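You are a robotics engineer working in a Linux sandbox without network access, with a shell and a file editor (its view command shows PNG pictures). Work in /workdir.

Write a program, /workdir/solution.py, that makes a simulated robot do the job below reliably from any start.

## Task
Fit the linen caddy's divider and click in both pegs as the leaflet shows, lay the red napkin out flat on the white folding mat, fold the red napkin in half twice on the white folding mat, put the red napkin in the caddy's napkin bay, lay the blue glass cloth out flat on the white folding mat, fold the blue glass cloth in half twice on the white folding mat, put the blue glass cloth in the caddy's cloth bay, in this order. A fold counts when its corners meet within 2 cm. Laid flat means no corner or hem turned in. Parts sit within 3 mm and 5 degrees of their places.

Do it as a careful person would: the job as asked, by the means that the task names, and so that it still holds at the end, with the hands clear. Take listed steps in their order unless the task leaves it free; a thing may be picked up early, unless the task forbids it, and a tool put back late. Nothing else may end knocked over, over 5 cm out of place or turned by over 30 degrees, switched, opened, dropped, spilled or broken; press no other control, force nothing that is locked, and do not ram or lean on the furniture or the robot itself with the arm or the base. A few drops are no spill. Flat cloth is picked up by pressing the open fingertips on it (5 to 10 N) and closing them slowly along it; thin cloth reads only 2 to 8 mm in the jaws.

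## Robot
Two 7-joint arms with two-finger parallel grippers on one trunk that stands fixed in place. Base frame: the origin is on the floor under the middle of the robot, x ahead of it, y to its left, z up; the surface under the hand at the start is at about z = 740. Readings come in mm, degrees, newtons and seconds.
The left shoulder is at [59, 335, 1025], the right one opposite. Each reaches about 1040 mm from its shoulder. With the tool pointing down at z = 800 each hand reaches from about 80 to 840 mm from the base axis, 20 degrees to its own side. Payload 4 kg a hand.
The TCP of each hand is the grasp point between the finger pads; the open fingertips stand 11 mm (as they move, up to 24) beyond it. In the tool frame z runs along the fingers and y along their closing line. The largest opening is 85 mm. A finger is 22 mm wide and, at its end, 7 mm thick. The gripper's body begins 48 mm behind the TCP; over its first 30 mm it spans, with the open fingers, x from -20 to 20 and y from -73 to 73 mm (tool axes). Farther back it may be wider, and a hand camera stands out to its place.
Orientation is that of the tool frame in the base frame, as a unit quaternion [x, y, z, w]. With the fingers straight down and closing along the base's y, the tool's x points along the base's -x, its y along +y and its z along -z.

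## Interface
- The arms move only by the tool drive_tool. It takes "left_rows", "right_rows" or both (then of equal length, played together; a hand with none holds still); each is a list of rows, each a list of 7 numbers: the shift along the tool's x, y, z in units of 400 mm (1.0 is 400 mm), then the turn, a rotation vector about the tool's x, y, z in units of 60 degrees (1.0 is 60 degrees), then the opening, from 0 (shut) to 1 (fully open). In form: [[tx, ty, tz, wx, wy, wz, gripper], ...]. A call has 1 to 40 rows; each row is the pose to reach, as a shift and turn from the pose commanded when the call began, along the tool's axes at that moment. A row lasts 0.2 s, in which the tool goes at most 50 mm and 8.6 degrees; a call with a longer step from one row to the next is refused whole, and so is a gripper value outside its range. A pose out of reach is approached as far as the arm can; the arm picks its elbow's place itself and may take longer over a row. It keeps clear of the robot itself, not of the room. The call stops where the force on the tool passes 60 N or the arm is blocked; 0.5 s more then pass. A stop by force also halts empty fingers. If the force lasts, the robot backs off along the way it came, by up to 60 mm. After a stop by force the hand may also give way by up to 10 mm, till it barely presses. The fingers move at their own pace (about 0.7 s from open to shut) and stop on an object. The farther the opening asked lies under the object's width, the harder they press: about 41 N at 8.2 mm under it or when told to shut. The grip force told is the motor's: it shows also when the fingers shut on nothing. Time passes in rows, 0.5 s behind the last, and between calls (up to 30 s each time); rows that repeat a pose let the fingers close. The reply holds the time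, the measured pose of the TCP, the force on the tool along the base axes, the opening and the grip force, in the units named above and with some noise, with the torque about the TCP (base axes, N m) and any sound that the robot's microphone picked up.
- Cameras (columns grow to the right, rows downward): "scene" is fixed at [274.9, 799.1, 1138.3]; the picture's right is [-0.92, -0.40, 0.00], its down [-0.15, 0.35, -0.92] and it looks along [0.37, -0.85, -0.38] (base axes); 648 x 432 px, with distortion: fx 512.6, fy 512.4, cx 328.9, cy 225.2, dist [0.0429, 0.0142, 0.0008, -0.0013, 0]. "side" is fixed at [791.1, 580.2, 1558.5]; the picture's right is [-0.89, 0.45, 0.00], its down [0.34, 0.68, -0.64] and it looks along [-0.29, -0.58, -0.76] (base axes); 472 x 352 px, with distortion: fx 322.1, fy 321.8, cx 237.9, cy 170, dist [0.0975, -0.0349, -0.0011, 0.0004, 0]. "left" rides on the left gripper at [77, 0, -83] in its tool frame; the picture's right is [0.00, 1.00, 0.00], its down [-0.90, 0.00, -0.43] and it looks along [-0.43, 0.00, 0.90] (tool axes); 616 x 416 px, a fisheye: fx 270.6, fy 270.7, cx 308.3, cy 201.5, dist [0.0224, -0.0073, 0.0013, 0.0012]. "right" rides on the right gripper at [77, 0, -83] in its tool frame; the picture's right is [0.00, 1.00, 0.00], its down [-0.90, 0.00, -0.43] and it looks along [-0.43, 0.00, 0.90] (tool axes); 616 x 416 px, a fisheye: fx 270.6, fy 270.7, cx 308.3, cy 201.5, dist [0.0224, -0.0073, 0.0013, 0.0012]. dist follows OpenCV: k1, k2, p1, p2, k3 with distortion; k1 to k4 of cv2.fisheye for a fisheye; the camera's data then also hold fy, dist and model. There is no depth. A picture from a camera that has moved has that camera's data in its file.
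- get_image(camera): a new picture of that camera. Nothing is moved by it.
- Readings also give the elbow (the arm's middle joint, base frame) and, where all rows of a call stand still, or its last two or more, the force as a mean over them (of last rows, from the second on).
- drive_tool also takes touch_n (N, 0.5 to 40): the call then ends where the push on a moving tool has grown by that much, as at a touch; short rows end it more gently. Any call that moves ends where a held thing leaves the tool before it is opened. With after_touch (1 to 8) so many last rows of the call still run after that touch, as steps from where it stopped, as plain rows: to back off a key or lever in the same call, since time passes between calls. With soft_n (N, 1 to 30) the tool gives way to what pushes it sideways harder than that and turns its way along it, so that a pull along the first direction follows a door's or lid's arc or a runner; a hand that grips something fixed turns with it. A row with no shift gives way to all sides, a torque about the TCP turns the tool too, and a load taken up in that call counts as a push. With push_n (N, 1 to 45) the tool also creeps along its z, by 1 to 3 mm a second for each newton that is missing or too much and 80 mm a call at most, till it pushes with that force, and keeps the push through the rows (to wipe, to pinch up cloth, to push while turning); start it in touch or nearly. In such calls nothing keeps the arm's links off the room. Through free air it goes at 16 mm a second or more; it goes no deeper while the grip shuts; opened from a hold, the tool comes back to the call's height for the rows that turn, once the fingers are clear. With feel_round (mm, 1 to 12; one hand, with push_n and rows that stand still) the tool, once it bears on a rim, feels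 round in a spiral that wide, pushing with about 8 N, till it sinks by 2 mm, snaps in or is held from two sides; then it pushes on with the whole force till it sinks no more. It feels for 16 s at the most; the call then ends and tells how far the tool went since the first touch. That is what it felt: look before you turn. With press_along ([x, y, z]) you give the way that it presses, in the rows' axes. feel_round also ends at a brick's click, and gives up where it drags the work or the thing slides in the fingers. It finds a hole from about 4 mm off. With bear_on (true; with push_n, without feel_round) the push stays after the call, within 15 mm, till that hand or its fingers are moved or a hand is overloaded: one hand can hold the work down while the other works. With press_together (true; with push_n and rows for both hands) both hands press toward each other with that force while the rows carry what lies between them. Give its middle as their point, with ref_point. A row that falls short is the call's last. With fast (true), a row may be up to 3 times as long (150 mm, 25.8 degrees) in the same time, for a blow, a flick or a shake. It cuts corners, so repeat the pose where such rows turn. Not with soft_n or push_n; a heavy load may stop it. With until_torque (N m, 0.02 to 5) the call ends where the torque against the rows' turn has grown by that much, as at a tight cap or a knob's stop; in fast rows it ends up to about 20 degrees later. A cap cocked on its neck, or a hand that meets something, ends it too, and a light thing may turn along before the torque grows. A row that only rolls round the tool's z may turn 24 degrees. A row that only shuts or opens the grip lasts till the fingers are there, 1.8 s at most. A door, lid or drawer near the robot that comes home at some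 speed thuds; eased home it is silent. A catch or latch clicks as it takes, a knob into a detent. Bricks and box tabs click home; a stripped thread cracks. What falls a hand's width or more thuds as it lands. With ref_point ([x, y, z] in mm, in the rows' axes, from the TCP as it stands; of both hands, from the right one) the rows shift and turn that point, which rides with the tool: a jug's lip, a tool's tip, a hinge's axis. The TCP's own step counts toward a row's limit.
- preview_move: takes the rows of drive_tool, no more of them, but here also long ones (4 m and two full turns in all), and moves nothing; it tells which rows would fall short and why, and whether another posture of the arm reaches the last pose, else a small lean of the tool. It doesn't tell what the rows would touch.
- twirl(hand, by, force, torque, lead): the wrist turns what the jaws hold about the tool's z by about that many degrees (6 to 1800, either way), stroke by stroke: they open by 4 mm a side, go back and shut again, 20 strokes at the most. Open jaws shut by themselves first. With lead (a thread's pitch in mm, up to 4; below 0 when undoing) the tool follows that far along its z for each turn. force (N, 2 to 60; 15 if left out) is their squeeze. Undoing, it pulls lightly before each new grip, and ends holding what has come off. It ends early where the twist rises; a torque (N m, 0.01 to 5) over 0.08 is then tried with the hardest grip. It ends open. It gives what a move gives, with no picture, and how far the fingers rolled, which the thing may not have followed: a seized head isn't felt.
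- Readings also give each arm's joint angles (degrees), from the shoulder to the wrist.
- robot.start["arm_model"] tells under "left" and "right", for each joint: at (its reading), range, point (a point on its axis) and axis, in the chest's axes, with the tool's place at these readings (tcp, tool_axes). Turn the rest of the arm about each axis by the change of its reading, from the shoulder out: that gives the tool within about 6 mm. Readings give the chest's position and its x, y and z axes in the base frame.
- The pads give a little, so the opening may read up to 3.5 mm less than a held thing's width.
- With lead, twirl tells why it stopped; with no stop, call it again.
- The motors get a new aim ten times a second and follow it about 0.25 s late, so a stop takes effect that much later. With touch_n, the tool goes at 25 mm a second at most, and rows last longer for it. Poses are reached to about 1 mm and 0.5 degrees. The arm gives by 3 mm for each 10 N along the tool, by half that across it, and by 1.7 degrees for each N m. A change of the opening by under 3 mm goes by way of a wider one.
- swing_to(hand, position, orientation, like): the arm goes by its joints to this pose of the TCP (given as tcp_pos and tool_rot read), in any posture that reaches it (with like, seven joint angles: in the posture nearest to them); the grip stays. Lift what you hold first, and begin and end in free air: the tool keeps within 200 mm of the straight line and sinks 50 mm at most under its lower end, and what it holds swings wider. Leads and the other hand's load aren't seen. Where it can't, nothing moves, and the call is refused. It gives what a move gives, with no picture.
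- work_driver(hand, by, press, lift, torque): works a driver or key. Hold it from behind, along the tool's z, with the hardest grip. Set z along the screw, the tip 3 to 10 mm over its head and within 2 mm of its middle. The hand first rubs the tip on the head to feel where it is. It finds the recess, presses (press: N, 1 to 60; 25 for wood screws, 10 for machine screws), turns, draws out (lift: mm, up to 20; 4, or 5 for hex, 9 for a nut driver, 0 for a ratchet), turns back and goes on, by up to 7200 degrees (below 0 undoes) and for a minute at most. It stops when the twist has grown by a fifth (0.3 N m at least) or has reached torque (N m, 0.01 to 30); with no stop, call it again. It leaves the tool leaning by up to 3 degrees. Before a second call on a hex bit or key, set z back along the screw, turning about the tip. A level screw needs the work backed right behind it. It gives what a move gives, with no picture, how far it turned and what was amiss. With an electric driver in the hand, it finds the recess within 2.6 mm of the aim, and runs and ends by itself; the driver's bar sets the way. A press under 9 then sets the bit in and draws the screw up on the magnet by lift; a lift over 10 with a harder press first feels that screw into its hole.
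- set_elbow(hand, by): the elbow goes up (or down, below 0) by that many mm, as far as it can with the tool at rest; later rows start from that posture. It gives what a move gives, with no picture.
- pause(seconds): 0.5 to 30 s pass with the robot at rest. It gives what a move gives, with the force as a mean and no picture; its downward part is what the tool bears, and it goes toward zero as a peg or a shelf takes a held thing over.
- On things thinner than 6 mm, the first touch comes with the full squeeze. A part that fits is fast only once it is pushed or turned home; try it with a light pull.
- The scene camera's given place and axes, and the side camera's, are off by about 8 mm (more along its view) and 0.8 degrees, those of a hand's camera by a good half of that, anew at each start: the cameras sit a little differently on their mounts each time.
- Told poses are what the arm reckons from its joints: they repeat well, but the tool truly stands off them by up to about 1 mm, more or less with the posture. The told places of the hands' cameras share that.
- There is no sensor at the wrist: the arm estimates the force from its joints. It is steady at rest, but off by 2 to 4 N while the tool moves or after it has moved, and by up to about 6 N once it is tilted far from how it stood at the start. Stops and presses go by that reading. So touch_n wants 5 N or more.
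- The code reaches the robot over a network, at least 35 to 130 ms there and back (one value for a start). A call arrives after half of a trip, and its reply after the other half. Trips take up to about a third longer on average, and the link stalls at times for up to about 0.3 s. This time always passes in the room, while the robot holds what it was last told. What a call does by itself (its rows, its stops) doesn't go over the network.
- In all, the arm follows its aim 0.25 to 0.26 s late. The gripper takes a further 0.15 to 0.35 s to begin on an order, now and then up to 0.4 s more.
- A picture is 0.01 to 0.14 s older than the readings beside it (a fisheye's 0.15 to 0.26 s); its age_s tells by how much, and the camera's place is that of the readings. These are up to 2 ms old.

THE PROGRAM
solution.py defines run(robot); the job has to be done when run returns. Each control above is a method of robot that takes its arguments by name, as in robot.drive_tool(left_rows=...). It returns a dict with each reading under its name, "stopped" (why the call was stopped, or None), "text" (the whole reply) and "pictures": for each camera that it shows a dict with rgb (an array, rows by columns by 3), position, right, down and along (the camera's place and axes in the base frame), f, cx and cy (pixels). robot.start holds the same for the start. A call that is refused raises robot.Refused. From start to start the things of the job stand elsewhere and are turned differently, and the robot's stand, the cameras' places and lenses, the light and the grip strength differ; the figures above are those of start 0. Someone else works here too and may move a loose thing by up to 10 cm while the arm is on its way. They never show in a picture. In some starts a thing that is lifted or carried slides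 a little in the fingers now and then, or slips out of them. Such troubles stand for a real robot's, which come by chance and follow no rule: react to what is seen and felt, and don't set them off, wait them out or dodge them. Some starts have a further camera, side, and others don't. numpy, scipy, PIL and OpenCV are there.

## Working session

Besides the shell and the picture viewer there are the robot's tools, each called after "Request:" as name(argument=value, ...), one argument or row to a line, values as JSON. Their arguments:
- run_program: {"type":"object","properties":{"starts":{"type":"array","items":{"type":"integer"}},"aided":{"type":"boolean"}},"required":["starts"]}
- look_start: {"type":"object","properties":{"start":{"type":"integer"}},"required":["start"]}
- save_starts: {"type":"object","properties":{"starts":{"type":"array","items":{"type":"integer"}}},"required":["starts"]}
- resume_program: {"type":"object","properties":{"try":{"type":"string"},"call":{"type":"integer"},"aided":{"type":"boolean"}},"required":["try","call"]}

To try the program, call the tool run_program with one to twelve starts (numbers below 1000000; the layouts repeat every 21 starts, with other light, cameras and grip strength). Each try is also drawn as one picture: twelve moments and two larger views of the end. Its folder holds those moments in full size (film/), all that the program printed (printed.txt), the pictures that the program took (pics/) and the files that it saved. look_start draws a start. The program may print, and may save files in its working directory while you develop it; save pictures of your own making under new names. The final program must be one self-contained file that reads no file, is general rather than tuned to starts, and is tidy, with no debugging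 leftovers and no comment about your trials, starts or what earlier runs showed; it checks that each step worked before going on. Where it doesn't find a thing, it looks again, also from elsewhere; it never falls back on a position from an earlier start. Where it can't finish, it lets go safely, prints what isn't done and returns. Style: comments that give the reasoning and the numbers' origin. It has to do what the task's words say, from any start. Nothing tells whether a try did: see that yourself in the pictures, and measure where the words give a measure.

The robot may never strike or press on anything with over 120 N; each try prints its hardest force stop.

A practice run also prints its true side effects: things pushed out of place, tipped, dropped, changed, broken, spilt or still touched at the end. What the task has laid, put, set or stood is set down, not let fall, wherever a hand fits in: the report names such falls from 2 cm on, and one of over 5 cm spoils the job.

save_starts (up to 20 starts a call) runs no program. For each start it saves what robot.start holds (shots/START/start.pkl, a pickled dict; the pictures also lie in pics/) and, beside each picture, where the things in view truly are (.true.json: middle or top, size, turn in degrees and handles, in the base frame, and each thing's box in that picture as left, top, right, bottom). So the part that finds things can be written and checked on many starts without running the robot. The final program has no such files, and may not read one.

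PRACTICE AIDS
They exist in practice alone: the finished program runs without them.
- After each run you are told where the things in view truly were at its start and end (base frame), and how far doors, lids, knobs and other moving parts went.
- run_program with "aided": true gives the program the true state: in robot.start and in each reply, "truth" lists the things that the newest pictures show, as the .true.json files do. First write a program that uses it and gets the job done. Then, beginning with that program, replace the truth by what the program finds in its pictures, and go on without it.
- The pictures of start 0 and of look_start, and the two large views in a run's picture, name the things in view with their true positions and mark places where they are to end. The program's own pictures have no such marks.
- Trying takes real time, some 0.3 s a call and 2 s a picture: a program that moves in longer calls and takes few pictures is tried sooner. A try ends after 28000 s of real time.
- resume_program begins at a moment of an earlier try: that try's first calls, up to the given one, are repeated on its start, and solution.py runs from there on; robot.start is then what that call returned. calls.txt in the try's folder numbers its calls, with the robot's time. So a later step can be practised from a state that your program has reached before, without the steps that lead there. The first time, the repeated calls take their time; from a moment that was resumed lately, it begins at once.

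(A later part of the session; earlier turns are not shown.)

```bash
cd /workdir; for r in runs/049_*; do echo "== $r $(grep -E '^(red|blue) ' $r/log.txt | sed -E "s/ \{.*'stow': '(\w+)'.*'iron': ([0-9.]+).*'first': \(([0-9]+).*'second': \[\(([0-9]+).*/ \1 iron \2 first \3 second \4/")"; grep -E "DEFECTS|^ONCE|^TWICE|^STOWED|SETBACK|Laying|lay: |SHORT|PREVIEW|CHECKPOINT flat" $r/log.txt | sed -E 's/  DEFECTS/D/; s/\(in /(/g; s/ side / /g; s/ gap / g/g; s/ z ([-0-9]+) / z\1 /g; s/ sides \[[^]]*\]//; s/ real.*//' | cut -c1-150; done
```

```text
== runs/049_start1010 red spine iron 0 first 40 second 45
  lay: held 12 [13.3 13.3] beyond True cost 16 flip True
  lay: held 14 [0.6 0.6] beyond True cost 18 flip True
D  c0FR(-6 6 z3 g2) c1FL(12 0 z8 g6) c2NL(-1 -4 z7 g2) c3NR(72 -6 z8 g43) d [286, 286, 244, 261] open 0.98
D  c0FR(-7 5 z2 g0) c1FL(-2 -1 z10 g2) c2NL(-5 0 z4 g2) c3NR(55 0 z1 g24) d [298, 298, 250, 258] open 0.99
D  c0FR(-7 5 z2 g1) c1FL(-2 -2 z10 g2) c2NL(-5 1 z4 g2) c3NR(29 6 z10 g12) d [298, 298, 269, 276] open 1.0
  lay: held 12 [9.8 9.8] beyond True cost 18 flip True
D  c0NR(-7 -3 z1 g1) c1NL(-7 -1 z1 g2) c2FL(-6 -2 z6 g4) c3FR(12 -1 z4 g14) d [300, 300, 291, 292] open 1.0
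D  c0NR(-8 -0 z2 g2) c1NL(-6 -0 z1 g1) c2FL(-6 -1 z3 g3) c3FR(8 -0 z1 g11) d [300, 301, 289, 292] open 1.0
CHECKPOINT flat t 276.3
ONCE t=307 ERR [((0, 3), [13, 15, 8]), ((1, 2), [-11, -20, 9])] z [2, 1, 10, 10] top 18
ONCE t=327 ERR [((0, 3), [24, -13, 5]), ((1, 2), [-27, -37, 0])] z [1, 1, 1, 6] top 25
TWICE t=350 SPREAD xy 54 3d 54 [[-20, -14], [14, 15], [2, 27], [4, -27]] z [1, 10, 11, 7] top 40
TWICE t=368 SPREAD xy 60 3d 60 [[-19, -12], [16, 16], [3, 28], [1, -32]] z [1, 10, 8, 7] top 39
STOWED t=402 SPREAD xy 66 3d 67 [[-31, -22], [8, 25], [1, 29], [23, -33]] z [4, 14, 6, 21] top 39 in bay [-92. -80.] [73. 86.]
== runs/049_start1032 blue spine iron 1.5 first 40 second 45
  lay: held 24 [66.4 26.4] beyond True cost 16 flip True
  lay: held 19 [14.9 25.1] beyond True cost 22 flip True
D  c0NR(-3 -1 z1 g1) c1FR(14 10 z1 g7) c2FL(4 1 z11 g3) c3NL(9 -1 z16 g4) d [246, 291, 264, 301] open 0.97
D  c0NR(-7 0 z1 g2) c1FR(17 10 z1 g7) c2FL(-2 -2 z6 g0) c3NL(-0 -2 z12 g1) d [253, 295, 278, 310] open 0.98
CHECKPOINT flat t 190.4
ONCE t=223 ERR [((0, 1), [43, 15, 15]), ((3, 2), [-4, -9, -5])] z [1, 16, 4, 9] top 21
ONCE t=242 ERR [((0, 1), [22, 1, 18]), ((3, 2), [-5, -7, -4])] z [1, 19, 4, 8] top 20
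TWICE t=265 SPREAD xy 29 3d 36 [[-9, -8], [3, -6], [-4, -2], [9, 16]] z [1, 9, 22, 22] top 33
TWICE t=283 SPREAD xy 17 3d 18 [[-6, -4], [5, -2], [-5, -1], [6, 8]] z [1, 6, 13, 8] top 34
STOWED t=317 SPREAD xy 36 3d 39 [[-7, 8], [20, -12], [-7, -8], [-6, 12]] z [3, 22, 18, 14] top 44 in bay [-74. -97.] [71. 74.]
== runs/049_start1058 red spine iron 3 first 55 second 45
  lay: held 12 [23.3 23.3] beyond True cost 29 flip True
  lay: held 12 [131.1 131.1] beyond False cost 15 flip True
  lay: held 19 [8. 8.] beyond True cost 14 flip True
Laying out the red cloth: it slid from the fingers.
  lay: held 32 [32.3 32.3] beyond False cost 7 flip False
  lay: held 14 [8.8 8.8] beyond True cost 13 flip True
D  c0NR(-4 1 z2 g3) c1FR(9 -5 z10 g9) c2FL(-6 -1 z1 g1) c3NL(9 -0 z3 g8) d [284, 289, 286, 282] open 0.97
SETBACK the red cloth won't lie flat
== runs/049_start1084 blue spine iron 0 first 55 second 62
  lay: held 14 [48.8  8.8] beyond True cost 14 flip True
  lay: held 12 [36.6  3.4] beyond True cost 12 flip True
D  c0FR(1 8 z13 g1) c1NR(3 -0 z8 g3) c2NL(-5 1 z1 g1) c3FL(12 -5 z9 g7) d [263, 305, 267, 301] open 1.0
D  c0FR(-2 3 z9 g2) c1NR(-2 -2 z4 g1) c2NL(-6 -0 z1 g2) c3FL(0 -1 z8 g1) d [271, 310, 279, 310] open 1.0
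CHECKPOINT flat t 189.2
ONCE t=218 ERR [((0, 1), [12, -11, 4]), ((3, 2), [-7, 10, -2])] z [1, 5, 1, 3] top 15
ONCE t=236 ERR [((0, 1), [9, -12, 3]), ((3, 2), [-4, 1, -2])] z [1, 4, 1, 3] top 16
TWICE t=266 SPREAD xy 24 3d 31 [[3, 2], [14, 5], [-9, -1], [-8, -5]] z [15, 21, 1, 3] top 37
TWICE t=285 SPREAD xy 53 3d 54 [[16, 15], [-32, -7], [7, -2], [8, -6]] z [9, 0, 1, 3] top 46
STOWED t=319 SPREAD xy 27 3d 31 [[14, 2], [-2, 15], [-11, -9], [-1, -9]] z [18, 15, 3, 12] top 30 in bay [-71. -79.] [93. 80.]
== runs/049_start1112 red spine iron 1.5 first 40 second 62
  lay: held 14 [14.1 14.1] beyond True cost 14 flip True
  lay: held 12 [0.4 0.4] beyond True cost 30 flip True
D  c0NR(-1 1 z1 g3) c1FR(14 -1 z7 g7) c2FL(0 10 z9 g0) c3NL(8 -2 z29 g1) d [282, 281, 282, 280] open 0.98
D  c0NR(-5 -1 z1 g1) c1FR(1 -1 z11 g1) c2FL(-3 4 z2 g0) c3NL(-5 -1 z1 g2) d [293, 294, 299, 297] open 0.99
CHECKPOINT flat t 174.3
ONCE t=205 ERR [((0, 1), [5, 12, 1]), ((3, 2), [3, -6, 13])] z [1, 2, 14, 1] top 20
ONCE t=224 ERR [((0, 1), [-3, 7, 0]), ((3, 2), [-4, 1, 4])] z [1, 1, 5, 1] top 21
TWICE t=247 SPREAD xy 197 3d 197 [[-40, -125], [38, -9], [-2, 68], [2, 65]] z [0, 23, 5, 1] top 28
TWICE t=267 SPREAD xy 197 3d 197 [[-40, -123], [39, -12], [-1, 70], [2, 66]] z [0, 9, 3, 1] top 28
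STOWED t=307 SPREAD xy 191 3d 192 [[113, -28], [-56, 61], [-31, -30], [-26, -2]] z [7, 27, -1, 49] top 60 in bay [-135.  -67.] [81. 94.]
== runs/049_start1131 blue spine iron 3 first 40 second 62
  lay: held 21 [ 80.1 120.1] beyond False cost 15 flip False
  lay: held 14 [22.3 17.7] beyond True cost 13 flip True
D  c0FR(7 3 z12 g3) c1FL(6 -2 z1 g1) c2NL(-2 -4 z3 g2) c3NR(-4 -0 z1 g1) d [263, 293, 271, 298] open 0.98
D  c0FR(1 2 z10 g1) c1FL(7 -1 z1 g1) c2NL(-4 -2 z2 g1) c3NR(-6 -1 z1 g2) d [264, 298, 275, 306] open 0.99
CHECKPOINT flat t 186.2
ONCE t=219 ERR [((0, 3), [10, -19, 0]), ((1, 2), [-19, 4, -10])] z [1, 13, 3, 1] top 16
ONCE t=236 ERR [((0, 3), [13, -8, 0]), ((1, 2), [-11, -5, -10])] z [1, 13, 3, 1] top 16
TWICE t=266 SPREAD xy 25 3d 26 [[-7, -3], [7, 11], [-3, 6], [2, -14]] z [9, 11, 3, 15] top 23
TWICE t=279 SPREAD xy 24 3d 24 [[-8, -4], [8, 11], [-2, 5], [2, -12]] z [8, 11, 3, 10] top 23
STOWED t=320 SPREAD xy 28 3d 32 [[-4, 8], [18, -1], [-4, 1], [-10, -8]] z [14, 10, 4, 25] top 37 in bay [-76. -79.] [83. 87.]
== runs/049_start1137 red open iron 0 first 55 second 45
  lay: held 12 [113.4 113.4] beyond False cost 17 flip True
  lay: held 12 [4.1 4.1] beyond True cost 29 flip True
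D  c0FR(-2 -1 z1 g4) c1FL(14 -3 z8 g8) c2NL(-2 3 z9 g1) c3NR(-2 -3 z5 g2) d [282, 282, 297, 293] open 1.0
D  c0FR(-6 1 z1 g1) c1FL(2 -0 z12 g1) c2NL(-5 3 z5 g2) c3NR(-5 -2 z4 g1) d [297, 293, 299, 299] open 0.99
CHECKPOINT flat t 208.3
ONCE t=240 ERR [((0, 3), [-11, -11, -14]), ((1, 2), [-33, 12, 0])] z [19, 5, 5, 5] top 23
ONCE t=261 ERR [((0, 3), [0, 1, -1]), ((1, 2), [-8, 3, 3])] z [5, 3, 6, 4] top 16
TWICE t=293 SPREAD xy 23 3d 29 [[4, 7], [3, 4], [-6, 5], [0, -16]] z [11, 2, 4, 23] top 37
TWICE t=306 SPREAD xy 19 3d 20 [[5, 6], [5, 1], [-3, 2], [-6, -10]] z [8, 2, 2, 4] top 38
STOWED t=339 SPREAD xy 164 3d 165 [[1, 50], [8, 39], [10, -114], [-18, 26]] z [14, 2, 0, 6] top 61 in bay [ -85. -161.] [78. 65.]
== runs/049_start1163 blue open iron 1.5 first 55 second 45
  lay: held 21 [ 76.8 116.8] beyond False cost 11 flip False
  PREVIEW left hand would fall short: row 11, 12 (row 11: joint 7 at its end (1 is at the shoulder); short by 2.0 mm and 8.0 degrees; another posture 
Laying out the blue cloth: the arms would not reach.
  lay: held 14 [28.3 68.3] beyond False cost 16 flip True
D  c0FR(0 -17 z12 g6) c1FL(-0 -8 z1 g3) c2NL(-0 -7 z4 g3) c3NR(29 -27 z2 g38) d [232, 305, 257, 270] open 0.85
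  PREVIEW left hand would fall short: row 12 (row 12: joint 7 at its end (1 is at the shoulder); short by 1.0 mm and 5.0 degrees; another posture of t
Laying out the blue cloth: the arms would not reach.
  lay: held 21 [ 3. 43.] beyond True cost 14 flip True
D  c0NR(-1 -2 z11 g1) c1NL(-3 -1 z3 g1) c2FL(1 4 z1 g2) c3FR(21 -4 z14 g12) d [278, 308, 254, 290] open 1.0
D  c0NR(-4 -2 z10 g3) c1NL(-5 -2 z3 g2) c2FL(-2 2 z1 g1) c3FR(-1 -1 z12 g3) d [280, 312, 276, 307] open 1.0
CHECKPOINT flat t 314.8
ONCE t=348 ERR [((0, 1), [14, 14, -8]), ((3, 2), [-11, -3, 1])] z [10, 2, 10, 9] top 20
ONCE t=380 ERR [((0, 1), [-1, 14, -4]), ((3, 2), [-8, -4, 3])] z [8, 4, 10, 7] top 18
TWICE t=408 SPREAD xy 230 3d 230 [[-162, -43], [46, 26], [54, 6], [62, 10]] z [-1, 18, 10, 7] top 29
TWICE t=425 SPREAD xy 228 3d 228 [[-158, -41], [64, 15], [46, 10], [48, 16]] z [-1, 13, 7, 1] top 34
STOWED t=460 SPREAD xy 331 3d 331 [[91, 51], [21, 161], [-19, -61], [-92, -150]] z [-1, 13, 11, 10] top 52 in bay [ -60. -260.] [140.  79.]
== runs/049_start1189 red open iron 3 first 40 second 45
  lay: held 12 [17.6 17.6] beyond True cost 13 flip True
  lay: held 12 [15.9 15.9] beyond True cost 33 flip True
Laying out the red cloth: it slid from the fingers.
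D  c0NR(-4 4 z1 g3) c1FR(21 -1 z11 g15) c2FL(7 -5 z24 g4) c3NL(1 -2 z21 g2) d [275, 275, 271, 287] open 0.98
D  c0NR(-5 2 z1 g1) c1FR(2 -3 z14 g1) c2FL(-0 2 z16 g2) c3NL(-3 -1 z8 g2) d [287, 288, 291, 293] open 0.99
CHECKPOINT flat t 184.4
ONCE t=215 ERR [((0, 1), [-2, 15, 2]), ((3, 2), [5, 1, 1])] z [1, 3, 2, 1] top 19
ONCE t=231 ERR [((0, 1), [-1, 10, 1]), ((3, 2), [-2, -1, 0])] z [1, 2, 1, 1] top 17
TWICE t=261 SPREAD xy 33 3d 37 [[-4, -19], [6, -9], [-3, 13], [1, 14]] z [17, 26, 1, 1] top 35
TWICE t=276 SPREAD xy 59 3d 62 [[-19, -1], [-14, 32], [13, -15], [19, -17]] z [12, 20, 1, 0] top 35
STOWED t=313 SPREAD xy 237 3d 238 [[-30, 3], [16, 155], [8, -76], [6, -82]] z [4, 21, 1, 4] top 45 in bay [-121. -197.] [60. 74.]
== runs/049_start1217 blue open iron 0 first 40 second 62
  lay: held 22 [57.5 17.5] beyond True cost 8 flip False
  lay: held 22 [ 91.3 131.3] beyond False cost 21 flip True
  lay: held 12 [ 6.9 46.9] beyond True cost 38 flip True
D  c0FR(-3 -4 z1 g2) c1FL(-1 -9 z6 g2) c2NL(-4 -2 z5 g1) c3NR(22 2 z9 g10) d [269, 301, 251, 286] open 0.98
D  c0FR(-6 -0 z1 g2) c1FL(-1 -7 z6 g2) c2NL(-6 -2 z4 g4) c3NR(2 3 z18 g2) d [278, 305, 265, 300] open 0.99
CHECKPOINT flat t 223.6
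ONCE t=257 ERR [((0, 1), [1, 11, -14]), ((3, 2), [-21, 13, 3])] z [20, 6, 5, 2] top 27
ONCE t=287 ERR [((0, 1), [6, -20, -1]), ((3, 2), [-21, 14, -1])] z [4, 3, 2, 3] top 21
TWICE t=312 SPREAD xy 25 3d 27 [[6, 10], [10, -11], [-6, 8], [-11, -7]] z [3, 2, 12, 15] top 36
TWICE t=326 SPREAD xy 28 3d 29 [[6, 6], [10, -14], [-6, 10], [-10, -3]] z [3, 2, 9, 9] top 32
SETBACK the arms would not reach
== runs/049_start1224 red open iron 1.5 first 55 second 62
  lay: held 14 [0.2 0.2] beyond True cost 15 flip True
  lay: held 12 [18.1 18.1] beyond True cost 19 flip True
D  c0NR(0 2 z1 g3) c1FR(14 2 z7 g8) c2FL(-3 -11 z9 g3) c3NL(61 2 z14 g30) d [288, 272, 233, 250] open 0.93
D  c0NR(-4 2 z1 g1) c1FR(2 1 z9 g1) c2FL(-2 6 z4 g1) c3NL(44 1 z14 g19) d [298, 282, 259, 264] open 0.94
D  c0NR(-4 2 z1 g2) c1FR(3 1 z9 g1) c2FL(-2 6 z4 g1) c3NL(9 3 z26 g1) d [298, 282, 280, 287] open 0.95
CHECKPOINT flat t 210.4
ONCE t=253 ERR [((0, 3), [-3, 97, 4]), ((1, 2), [35, -7, 3])] z [20, 1, 4, 24] top 30
ONCE t=280 ERR [((0, 3), [0, 97, 2]), ((1, 2), [26, -11, 1])] z [24, 2, 3, 26] top 35
TWICE t=310 SPREAD xy 207 3d 207 [[-32, -146], [4, 58], [28, 48], [-1, 42]] z [1, 1, 3, 4] top 41
TWICE t=313 SPREAD xy 207 3d 207 [[-32, -146], [4, 58], [28, 48], [-1, 42]] z [1, 1, 3, 4] top 41
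STOWED t=346 SPREAD xy 156 3d 156 [[-62, -74], [21, -4], [36, 10], [5, 68]] z [13, 6, 3, 3] top 59 in bay [-95. -96.] [41. 94.]
== runs/049_start1252 blue open iron 3 first 55 second 62
  lay: held 14 [57.5 17.5] beyond True cost 14 flip False
  lay: held 17 [44.3  4.3] beyond True cost 10 flip True
D  c0FR(6 -2 z17 g1) c1NR(4 -3 z18 g1) c2NL(-5 1 z1 g2) c3FL(25 -4 z9 g13) d [259, 304, 257, 284] open 1.0
D  c0FR(-7 4 z5 g1) c1NR(4 -5 z17 g1) c2NL(-5 0 z0 g1) c3FL(7 -2 z16 g5) d [219, 301, 272, 307] open 0.92
  lay: held 12 [31.9  8.1] beyond True cost 30 flip True
Laying out the blue cloth: it slid from the fingers.
  lay: held 23 [84.1 44.1] beyond False cost 6 flip True
  lay: held 21 [ 3.2 43.2] beyond True cost 25 flip True
D  c0FR(-4 4 z1 g1) c1FL(10 0 z2 g11) c2NL(-6 -4 z7 g3) c3NR(-6 -1 z1 g1) d [260, 298, 272, 305] open 0.99
D  c0FR(-2 -0 z0 g2) c1FL(15 0 z-1 g15) c2NL(-6 -2 z7 g4) c3NR(-3 0 z1 g1) d [257, 299, 270, 295] open 0.94
CHECKPOINT flat t 331.2
  PREVIEW left hand would fall short: row 6 (row 6: the arm would meet the other arm; short by 18.0 mm and 2.0 degrees; another posture of the arm rea
SHORT [('left hand out of reach, approached as far as the arm can', 'row 8 (row 8: the arm would meet the other arm; short by 14.0 mm and 0.0 degrees)
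ONCE t=372 ERR [((0, 1), [-13, 15, 17]), ((3, 2), [-4, 14, 8])] z [0, 17, 10, 2] top 19
ONCE t=399 ERR [((0, 1), [-7, 6, 7]), ((3, 2), [-6, 16, 1])] z [0, 7, 2, 1] top 18
TWICE t=430 SPREAD xy 29 3d 34 [[3, -11], [-3, -6], [5, 18], [-5, -1]] z [0, 6, 18, 14] top 43
TWICE t=445 SPREAD xy 28 3d 32 [[-6, 2], [4, -12], [10, 15], [-7, -4]] z [-1, -1, 16, 13] top 23
SETBACK the arms would not reach
```

```bash
cd /workdir; wc -l src/*.py dev/*.py | tail -60; cat dev/mk.sh; cat dev/devhead.py; cat dev/e40.py
```

```text
    10 dev/e14.py
    12 dev/e15.py
    19 dev/e16.py
    17 dev/e17.py
    21 dev/e18.py
    17 dev/e19.py
    12 dev/e2.py
    14 dev/e20.py
    41 dev/e21.py
     7 dev/e22.py
    25 dev/e23.py
    11 dev/e24.py
    27 dev/e25.py
     8 dev/e26.py
    44 dev/e27.py
    11 dev/e28.py
    13 dev/e29.py
    31 dev/e3.py
    16 dev/e30.py
    19 dev/e31.py
    35 dev/e32.py
    40 dev/e33.py
    30 dev/e34.py
    27 dev/e35.py
     5 dev/e36.py
    36 dev/e37.py
    28 dev/e38.py
    16 dev/e39.py
    11 dev/e4.py
    19 dev/e40.py
     9 dev/e5.py
    14 dev/e6.py
    21 dev/e7.py
    11 dev/e8.py
    10 dev/e9.py
    44 dev/fake.py
    24 dev/fing.py
    11 dev/k0.py
  2011 dev/lib.py
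    10 dev/looks.py
    15 dev/mont.py
    12 dev/ov.py
    44 dev/prim.py
    39 dev/prim2.py
    66 dev/prim3.py
    14 dev/rows.py
    16 dev/t1.py
    19 dev/t10.py
    15 dev/t2.py
    11 dev/t3.py
    14 dev/t4.py
    29 dev/t5.py
    15 dev/t6.py
    16 dev/t7.py
    12 dev/t8.py
     9 dev/t9.py
    21 dev/tf.py
    13 dev/tf2.py
    13 dev/truths.py
  5411 total
#!/bin/bash
# mk.sh experiment.py -> solution.py (library + dev helpers + experiment); also dev/lib.py
cd /workdir
cat src/[1-8]*.py dev/devhead.py > dev/lib.py
[ -n "$1" ] && cat dev/lib.py "$1" > solution.py && python3 -m py_compile solution.py
exit 0

# ---- dev helpers
import time, os, sys, json, pickle
np.set_printoptions(precision=1, suppress=True, linewidth=200)
def show(b,h,tag=''):
    s=b.state; print(tag,h,'t',s['time_s'],'p',s[h+'_tcp_pos'],'F',s[h+'_contact_force'],'o',s[h+'_opening'],'gf',s[h+'_grasp_force'],'q',np.round(s[h+'_joint angles']).astype(int).tolist(), ('STOP '+s['stopped'][:90]) if s['stopped'] else '')
def truth(b,name):
    for t in b.state.get('truth',[]):
        if t['name']==name: return t
def T(b,N,tag=''):
    t=truth(b,N); print(tag,'t=%.1f'%b.state['time_s'],t and (np.array(t['own_corners']).astype(int).tolist(),t['lies_open'],t['top_z']))
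def loadpic(f):
    c={k:(np.array(v) if isinstance(v,list) else v) for k,v in json.load(open(f.replace('.png','.json'))).items()}
    c['rgb']=cv2.imread(f)[...,::-1].copy(); return c
def ortho(c,x0,x1,y0,y1,z,res=1.0):
    xs=np.arange(x1,x0,-res); ys=np.arange(y1,y0,-res); X,Y=np.meshgrid(xs,ys,indexing='ij')
    uv=project(c,np.stack([X,Y,np.full_like(X,z)],-1)).astype(np.float32)
    return cv2.remap(c['rgb'],uv[...,0],uv[...,1],cv2.INTER_CUBIC)
_logf=None
def log(*a):
    global _logf
    if _logf is None: _logf=open('log.txt','w')
    _logf.write(' '.join(str(x) for x in a)+'\n'); _logf.flush()
_print=print
print=log
def tool_of(c):
    F=camera_axes(c); M=np.array([[0,1,0],[-.9,0,-.43],[-.43,0,.9]]).T; M/=np.linalg.norm(M,axis=0); R=F@np.linalg.inv(M); return c['position']-R@[77,0,-83],R
def loadhand(f,err=None,g=85):
    c=loadpic(f); p,R=tool_of(c)
    if err is not None: c=remounted(c,err)
    c['free']=free_pixels(c,p,R,g); return c
_mounts={}
def tool_at(c,s,h):
    if (s,h) not in _mounts:
        st=pickle.load(open('/workdir/shots/%d/start.pkl'%s,'rb')); c0=st['pictures'][h]; R=Rotation.from_quat(st[h+'_tool_rot']).as_matrix()
        _mounts[s,h]=(R.T@(np.array(c0['position'])-st[h+'_tcp_pos']),R.T@camera_axes(c0),st[h+'_opening'])
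    t,M,g=_mounts[s,h]; R=Rotation.from_matrix(camera_axes(c)@np.linalg.inv(M)).as_matrix(); return c['position']-R@t,R,g
def probe(bench,what,tag=''):
    b=bench.bot
    if 'truth' not in b.state: return
    n={'red':'red marker peg','blue':'blue marker peg','divider':'caddy divider'}[what]
    b.picture('scene'); t=truth(b,n); c=truth(b,'linen caddy')
    print('   TRUTH',tag,what,t and (t['centre'],t['yaw'],t['tilt']),'caddy',c and (c['centre'][:2],c['yaw']))
def log(*a,end='\n'):
    global _logf
    if _logf is None: _logf=open('log.txt','w')
    _logf.write(' '.join(str(x) for x in a)+end); _logf.flush()
print=log
_NAMES={'red':'red napkin','blue':'blue glass cloth'}
_n=[0]; _last={}
def cloth_truth(bench):
    t=truth(bench.bot,_NAMES[bench.colour]) if 'truth' in bench.bot.state else None
    return t
def spreads(c):
    d=lambda i,j:int(np.linalg.norm(c[i]-c[j]))
    return [d(0,1),d(1,2),d(2,3),d(3,0),d(0,2),d(1,3)]
def cloth_probe(bench,tag):
    t=cloth_truth(bench)
    if t:
        c=np.array(t['own_corners']); print('  TRUTH',tag,'t=%.0f'%bench.bot.state['time_s'],(c-at(bench.mat,742)).astype(int).tolist(),'open',t['lies_open'],'top',int(t['top_z'])-742,'d',spreads(c))
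def sketch(bench,colour,cam,outline,target):
    _n[0]+=1; bench.colour=colour
    v=TopView(cam,target,260,744,1.0); im=np.ascontiguousarray(v.rgb[::-1,::-1,::-1])
    px=lambda p:(int(round(519-(p[1]-v.origin[1]))),int(round(519-(p[0]-v.origin[0]))))
    t=cloth_truth(bench)
    if outline is not None:
        for p in outline.rim[::3]: cv2.circle(im,px(p),0,(0,255,0),-1)
    if t:
        for k,p in enumerate(t['own_corners']): cv2.circle(im,px(p),4,(0,255,255),1); cv2.putText(im,'%d:%d'%(k,p[2]-742),(px(p)[0]+5,px(p)[1]),0,0.5,(0,0,0),1)
    cv2.putText(im,'%d t%.0f %s'%(_n[0],bench.bot.state['time_s'],t and t['lies_open']),(5,25),0,0.8,(255,0,255),2)
    _last.update(im=im,px=px,name='look%02d.jpg'%_n[0]); cv2.imwrite(_last['name'],im)
    pickle.dump(dict(colour=colour,rim=outline and outline.rim,truth=t,mat=bench.mat,cam={k:x for k,x in cam.items() if k not in ('red','blue','white','grey','light')},tint=bench.eyes.tint[cam['hand']],target=target),open('look%02d.pkl'%_n[0],'wb'))
    print('LOOK',_n[0],colour,outline and 'area %.2f box %s whole %s'%(outline.area/CLOTH_SIDES[colour].prod(),length(outline.box-np.roll(outline.box,1,0))[:2],outline.whole)); cloth_probe(bench,'')
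def mark(bench,tag,grips,odds):
    t=cloth_truth(bench); near=[]
    for g in grips:
        cv2.arrowedLine(_last['im'],_last['px'](g.edge-g.outside*g.inward),_last['px'](g.edge+(g.width-g.outside)*g.inward),(255,0,255),2)
        if t: d=length((np.array(t['own_corners'])-g.edge)[:,:2]); o=np.array(t['own_corners'])[d.argmin()]-g.edge; near.append(('c%d'%d.argmin(),int(o@g.inward),int(o@np.cross(UP,g.inward)),'z%d'%(o[2]+g.edge[2]-742)))
    cv2.putText(_last['im'],tag,(5,510),0,0.7,(255,0,255),2); cv2.imwrite(_last['name'],_last['im'])
    print(' MOVE',tag,np.round(odds,2).tolist(),near)
def checkpoint(bench,tag):
    api=bench.bot.api; ov=bench.overview; al=bench.eyes.album; st=bench.bot.state
    bench.bot.api=None; bench.overview=[]; bench.eyes.album={h:[None]*8 for h in HANDS}; bench.bot.state={k:v for k,v in st.items() if k!='pictures'}
    d={k:v for k,v in bench.__dict__.items() if k not in ('bot','eyes','caddy')}
    pickle.dump(dict(empty=bench.bot.empty,bench=d,caddy=bench.caddy.__dict__,error=bench.eyes.error,tint=bench.eyes.tint,arm_model=st['arm_model']),open('bench.pkl','wb'))
    bench.bot.api=api; bench.overview=ov; bench.eyes.album=al; bench.bot.state=st
    print('CHECKPOINT',tag,'t',st['time_s'],'real %.0f'%(time.time()-_t0),'cpu %.0f'%time.process_time())
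_t0=time.time()
def restored(robot,folder):
    d=pickle.load(open('/workdir/runs/%s/bench.pkl'%folder,'rb')); robot.start.setdefault('arm_model',d['arm_model']); robot.start.setdefault('pictures',{})
    bench=Bench(robot); bench.__dict__.update(d['bench']); bench.caddy=Caddy.__new__(Caddy); bench.caddy.__dict__.update(d['caddy'])
    bench.bot.empty=d.get('empty',bench.bot.empty); bench.eyes.error,bench.eyes.tint=d['error'],d['tint']; bench.eyes.album={h:[None]*8 for h in HANDS}
    return bench
def own(bench): return np.array(cloth_truth(bench)['own_corners'])
def joints(bench,tag=''): print('   q',tag,{h[0]:np.round(bench.bot.state[h+'_joint angles']).astype(int).tolist() for h in HANDS})
def in_jaws(bench,hands):
    t=cloth_truth(bench); out=''
    if t:
        for h in hands:
            d=(np.array(t['own_corners'])-bench.bot.tips(h))@bench.bot.axes(h); o=np.argsort(length(d))
            for k in [o[0]]+[j for j in o[1:] if length(d[j])<45]: out+=' %s:c%d%s'%(h[0],k,(d[k]*[1,1,-1]).round().astype(int).tolist())
    return out
def START():
    import re
    m=re.search(r'start(\d+)',os.getcwd()); return int(m.group(1)) if m else -1
P=dict(short=2,drag_x=-30,until=260,tipW=32,wider=9,press=12,stow='spine',spineW=46,iron=1.5,ironF=8,beyond=True,first=(50,38,2.2),second=[(50,42,4)],level1=8,level2=12,fsmooth=True)
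def defects(bench,corners,gaps):
    t=cloth_truth(bench)
    if t is None or corners is None: return
    out=''
    for k,c in enumerate(np.array(t['own_corners'])):
        j=length((corners-c)[:,:2]).argmin(); u=unit(corners.mean(0)-corners[j]); d=c-corners[j]; m=corners[j]-bench.mat
        out+=' c%d%s%s(in %.0f side %.0f z %.0f gap %.0f)'%(k,'NF'[int(m[0]>0)],'RL'[int(m[1]>0)],d@u,d@np.cross(UP,u),c[2]-742,gaps[j])
    print('  DEFECTS',out,'d',spreads(np.array(t['own_corners']))[:4],'open',t['lies_open'])
def jaw_pictures(bench,hands,tag):
    if 'truth' not in bench.bot.state: return
    for h in hands:
        cam=bench.eyes.look(h); _n.append(0); b=bench.bot
        d=(own(bench)-b.tips(h))@b.axes(h)*[1,1,-1]
        pickle.dump(dict(cam={k:x for k,x in cam.items() if k not in ('red','blue','white','grey','light')},tint=bench.eyes.tint[h],colour=bench.colour,d=d,o=b.opening(h),tag=tag),open('jaw%02d.pkl'%len(_n),'wb'))
def close_up(bench,point,tag):
    if 'truth' not in bench.bot.state: return
    h='left' if point[1]>bench.mat[1] else 'right'
    try:
        bench.alone(h); cam=bench.eyes.view(h,point,190)
    except Setback: return
    pickle.dump(dict(cam={k:x for k,x in cam.items() if k not in ('red','blue','white','grey','light')},tint=bench.eyes.tint[h],colour=bench.colour,corners=own(bench),point=point),open('close_%s.pkl'%tag,'wb'))
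ROUNDS=14
MASKS=[]
def report(bench,tag,outline):
    t=cloth_truth(bench); c,g=outline.corners(); out='%s t=%.0f sides %s'%(tag,bench.bot.state['time_s'],length(c-np.roll(c,1,0)).round().astype(int).tolist())
    if t:
        T=np.array(t['own_corners']); D=length((T[:,None]-T)[...,:2]); Z=(T[:,2]-742).astype(int).tolist()
        if tag=='ONCE':
            pr=min(([(0,1),(3,2)],[(0,3),(1,2)]),key=lambda pr:sum(D[p] for p in pr)); out+=' ERR %s'%[(p,(T[p[1]]-T[p[0]]).round().astype(int).tolist()) for p in pr]
        else: out+=' SPREAD xy %.0f 3d %.0f %s'%(D.max(),length(T[:,None]-T).max(),(T-T.mean(0))[:,:2].round().astype(int).tolist())
        out+=' z %s top %d'%(Z,t['top_z']-742)
    if tag=='STOWED': L=bench.caddy.local(outline.rim)-bench.caddy.local(bench.caddy.bay(bench.colour)); out+=' in bay %s %s'%(L.min(0)[:2].round(),L.max(0)[:2].round())
    print(out); checkpoint(bench,tag)
ROUNDS = 14
def setup(robot):
    bench=Bench(robot); bench.survey()
    allt={x['name']:x for x in list(robot.start['truth'])+list(bench.bot.state['truth'])}
    t=allt.get('parts holder') or allt['caddy divider']; c=np.array(t['centre']); a=heading(t['yaw'])
    if t['name']!='parts holder': c=c-[17,0,0]
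    bench.holder=[(c-75*a,c+75*a,35,HOLDER_TOP),(c+[17,0,0]-94*a,c+[17,0,0]+94*a,12,804)]
    MASKS.extend(np.array(x['centre']) for n,x in allt.items() if 'peg' in n)
    return bench
def run(robot):
    bench=setup(robot)
    n=START(); k=n//21
    P.update(iron=(0,1.5,3)[k%3],first=((40,36,2.2),(55,36,2.2))[k//2%2],second=[((45,40,3.5),(62,42,4))[k//3%2]],stow=('spine','open')[k//6%2])
    colour='blue' if k%2 else 'red'
    if colour=='blue': P['drag_x']=90
    print(colour,P)
    try: do_cloth(bench,colour)
    except Setback as e: print('SETBACK',e)
    checkpoint(bench,'end')
```

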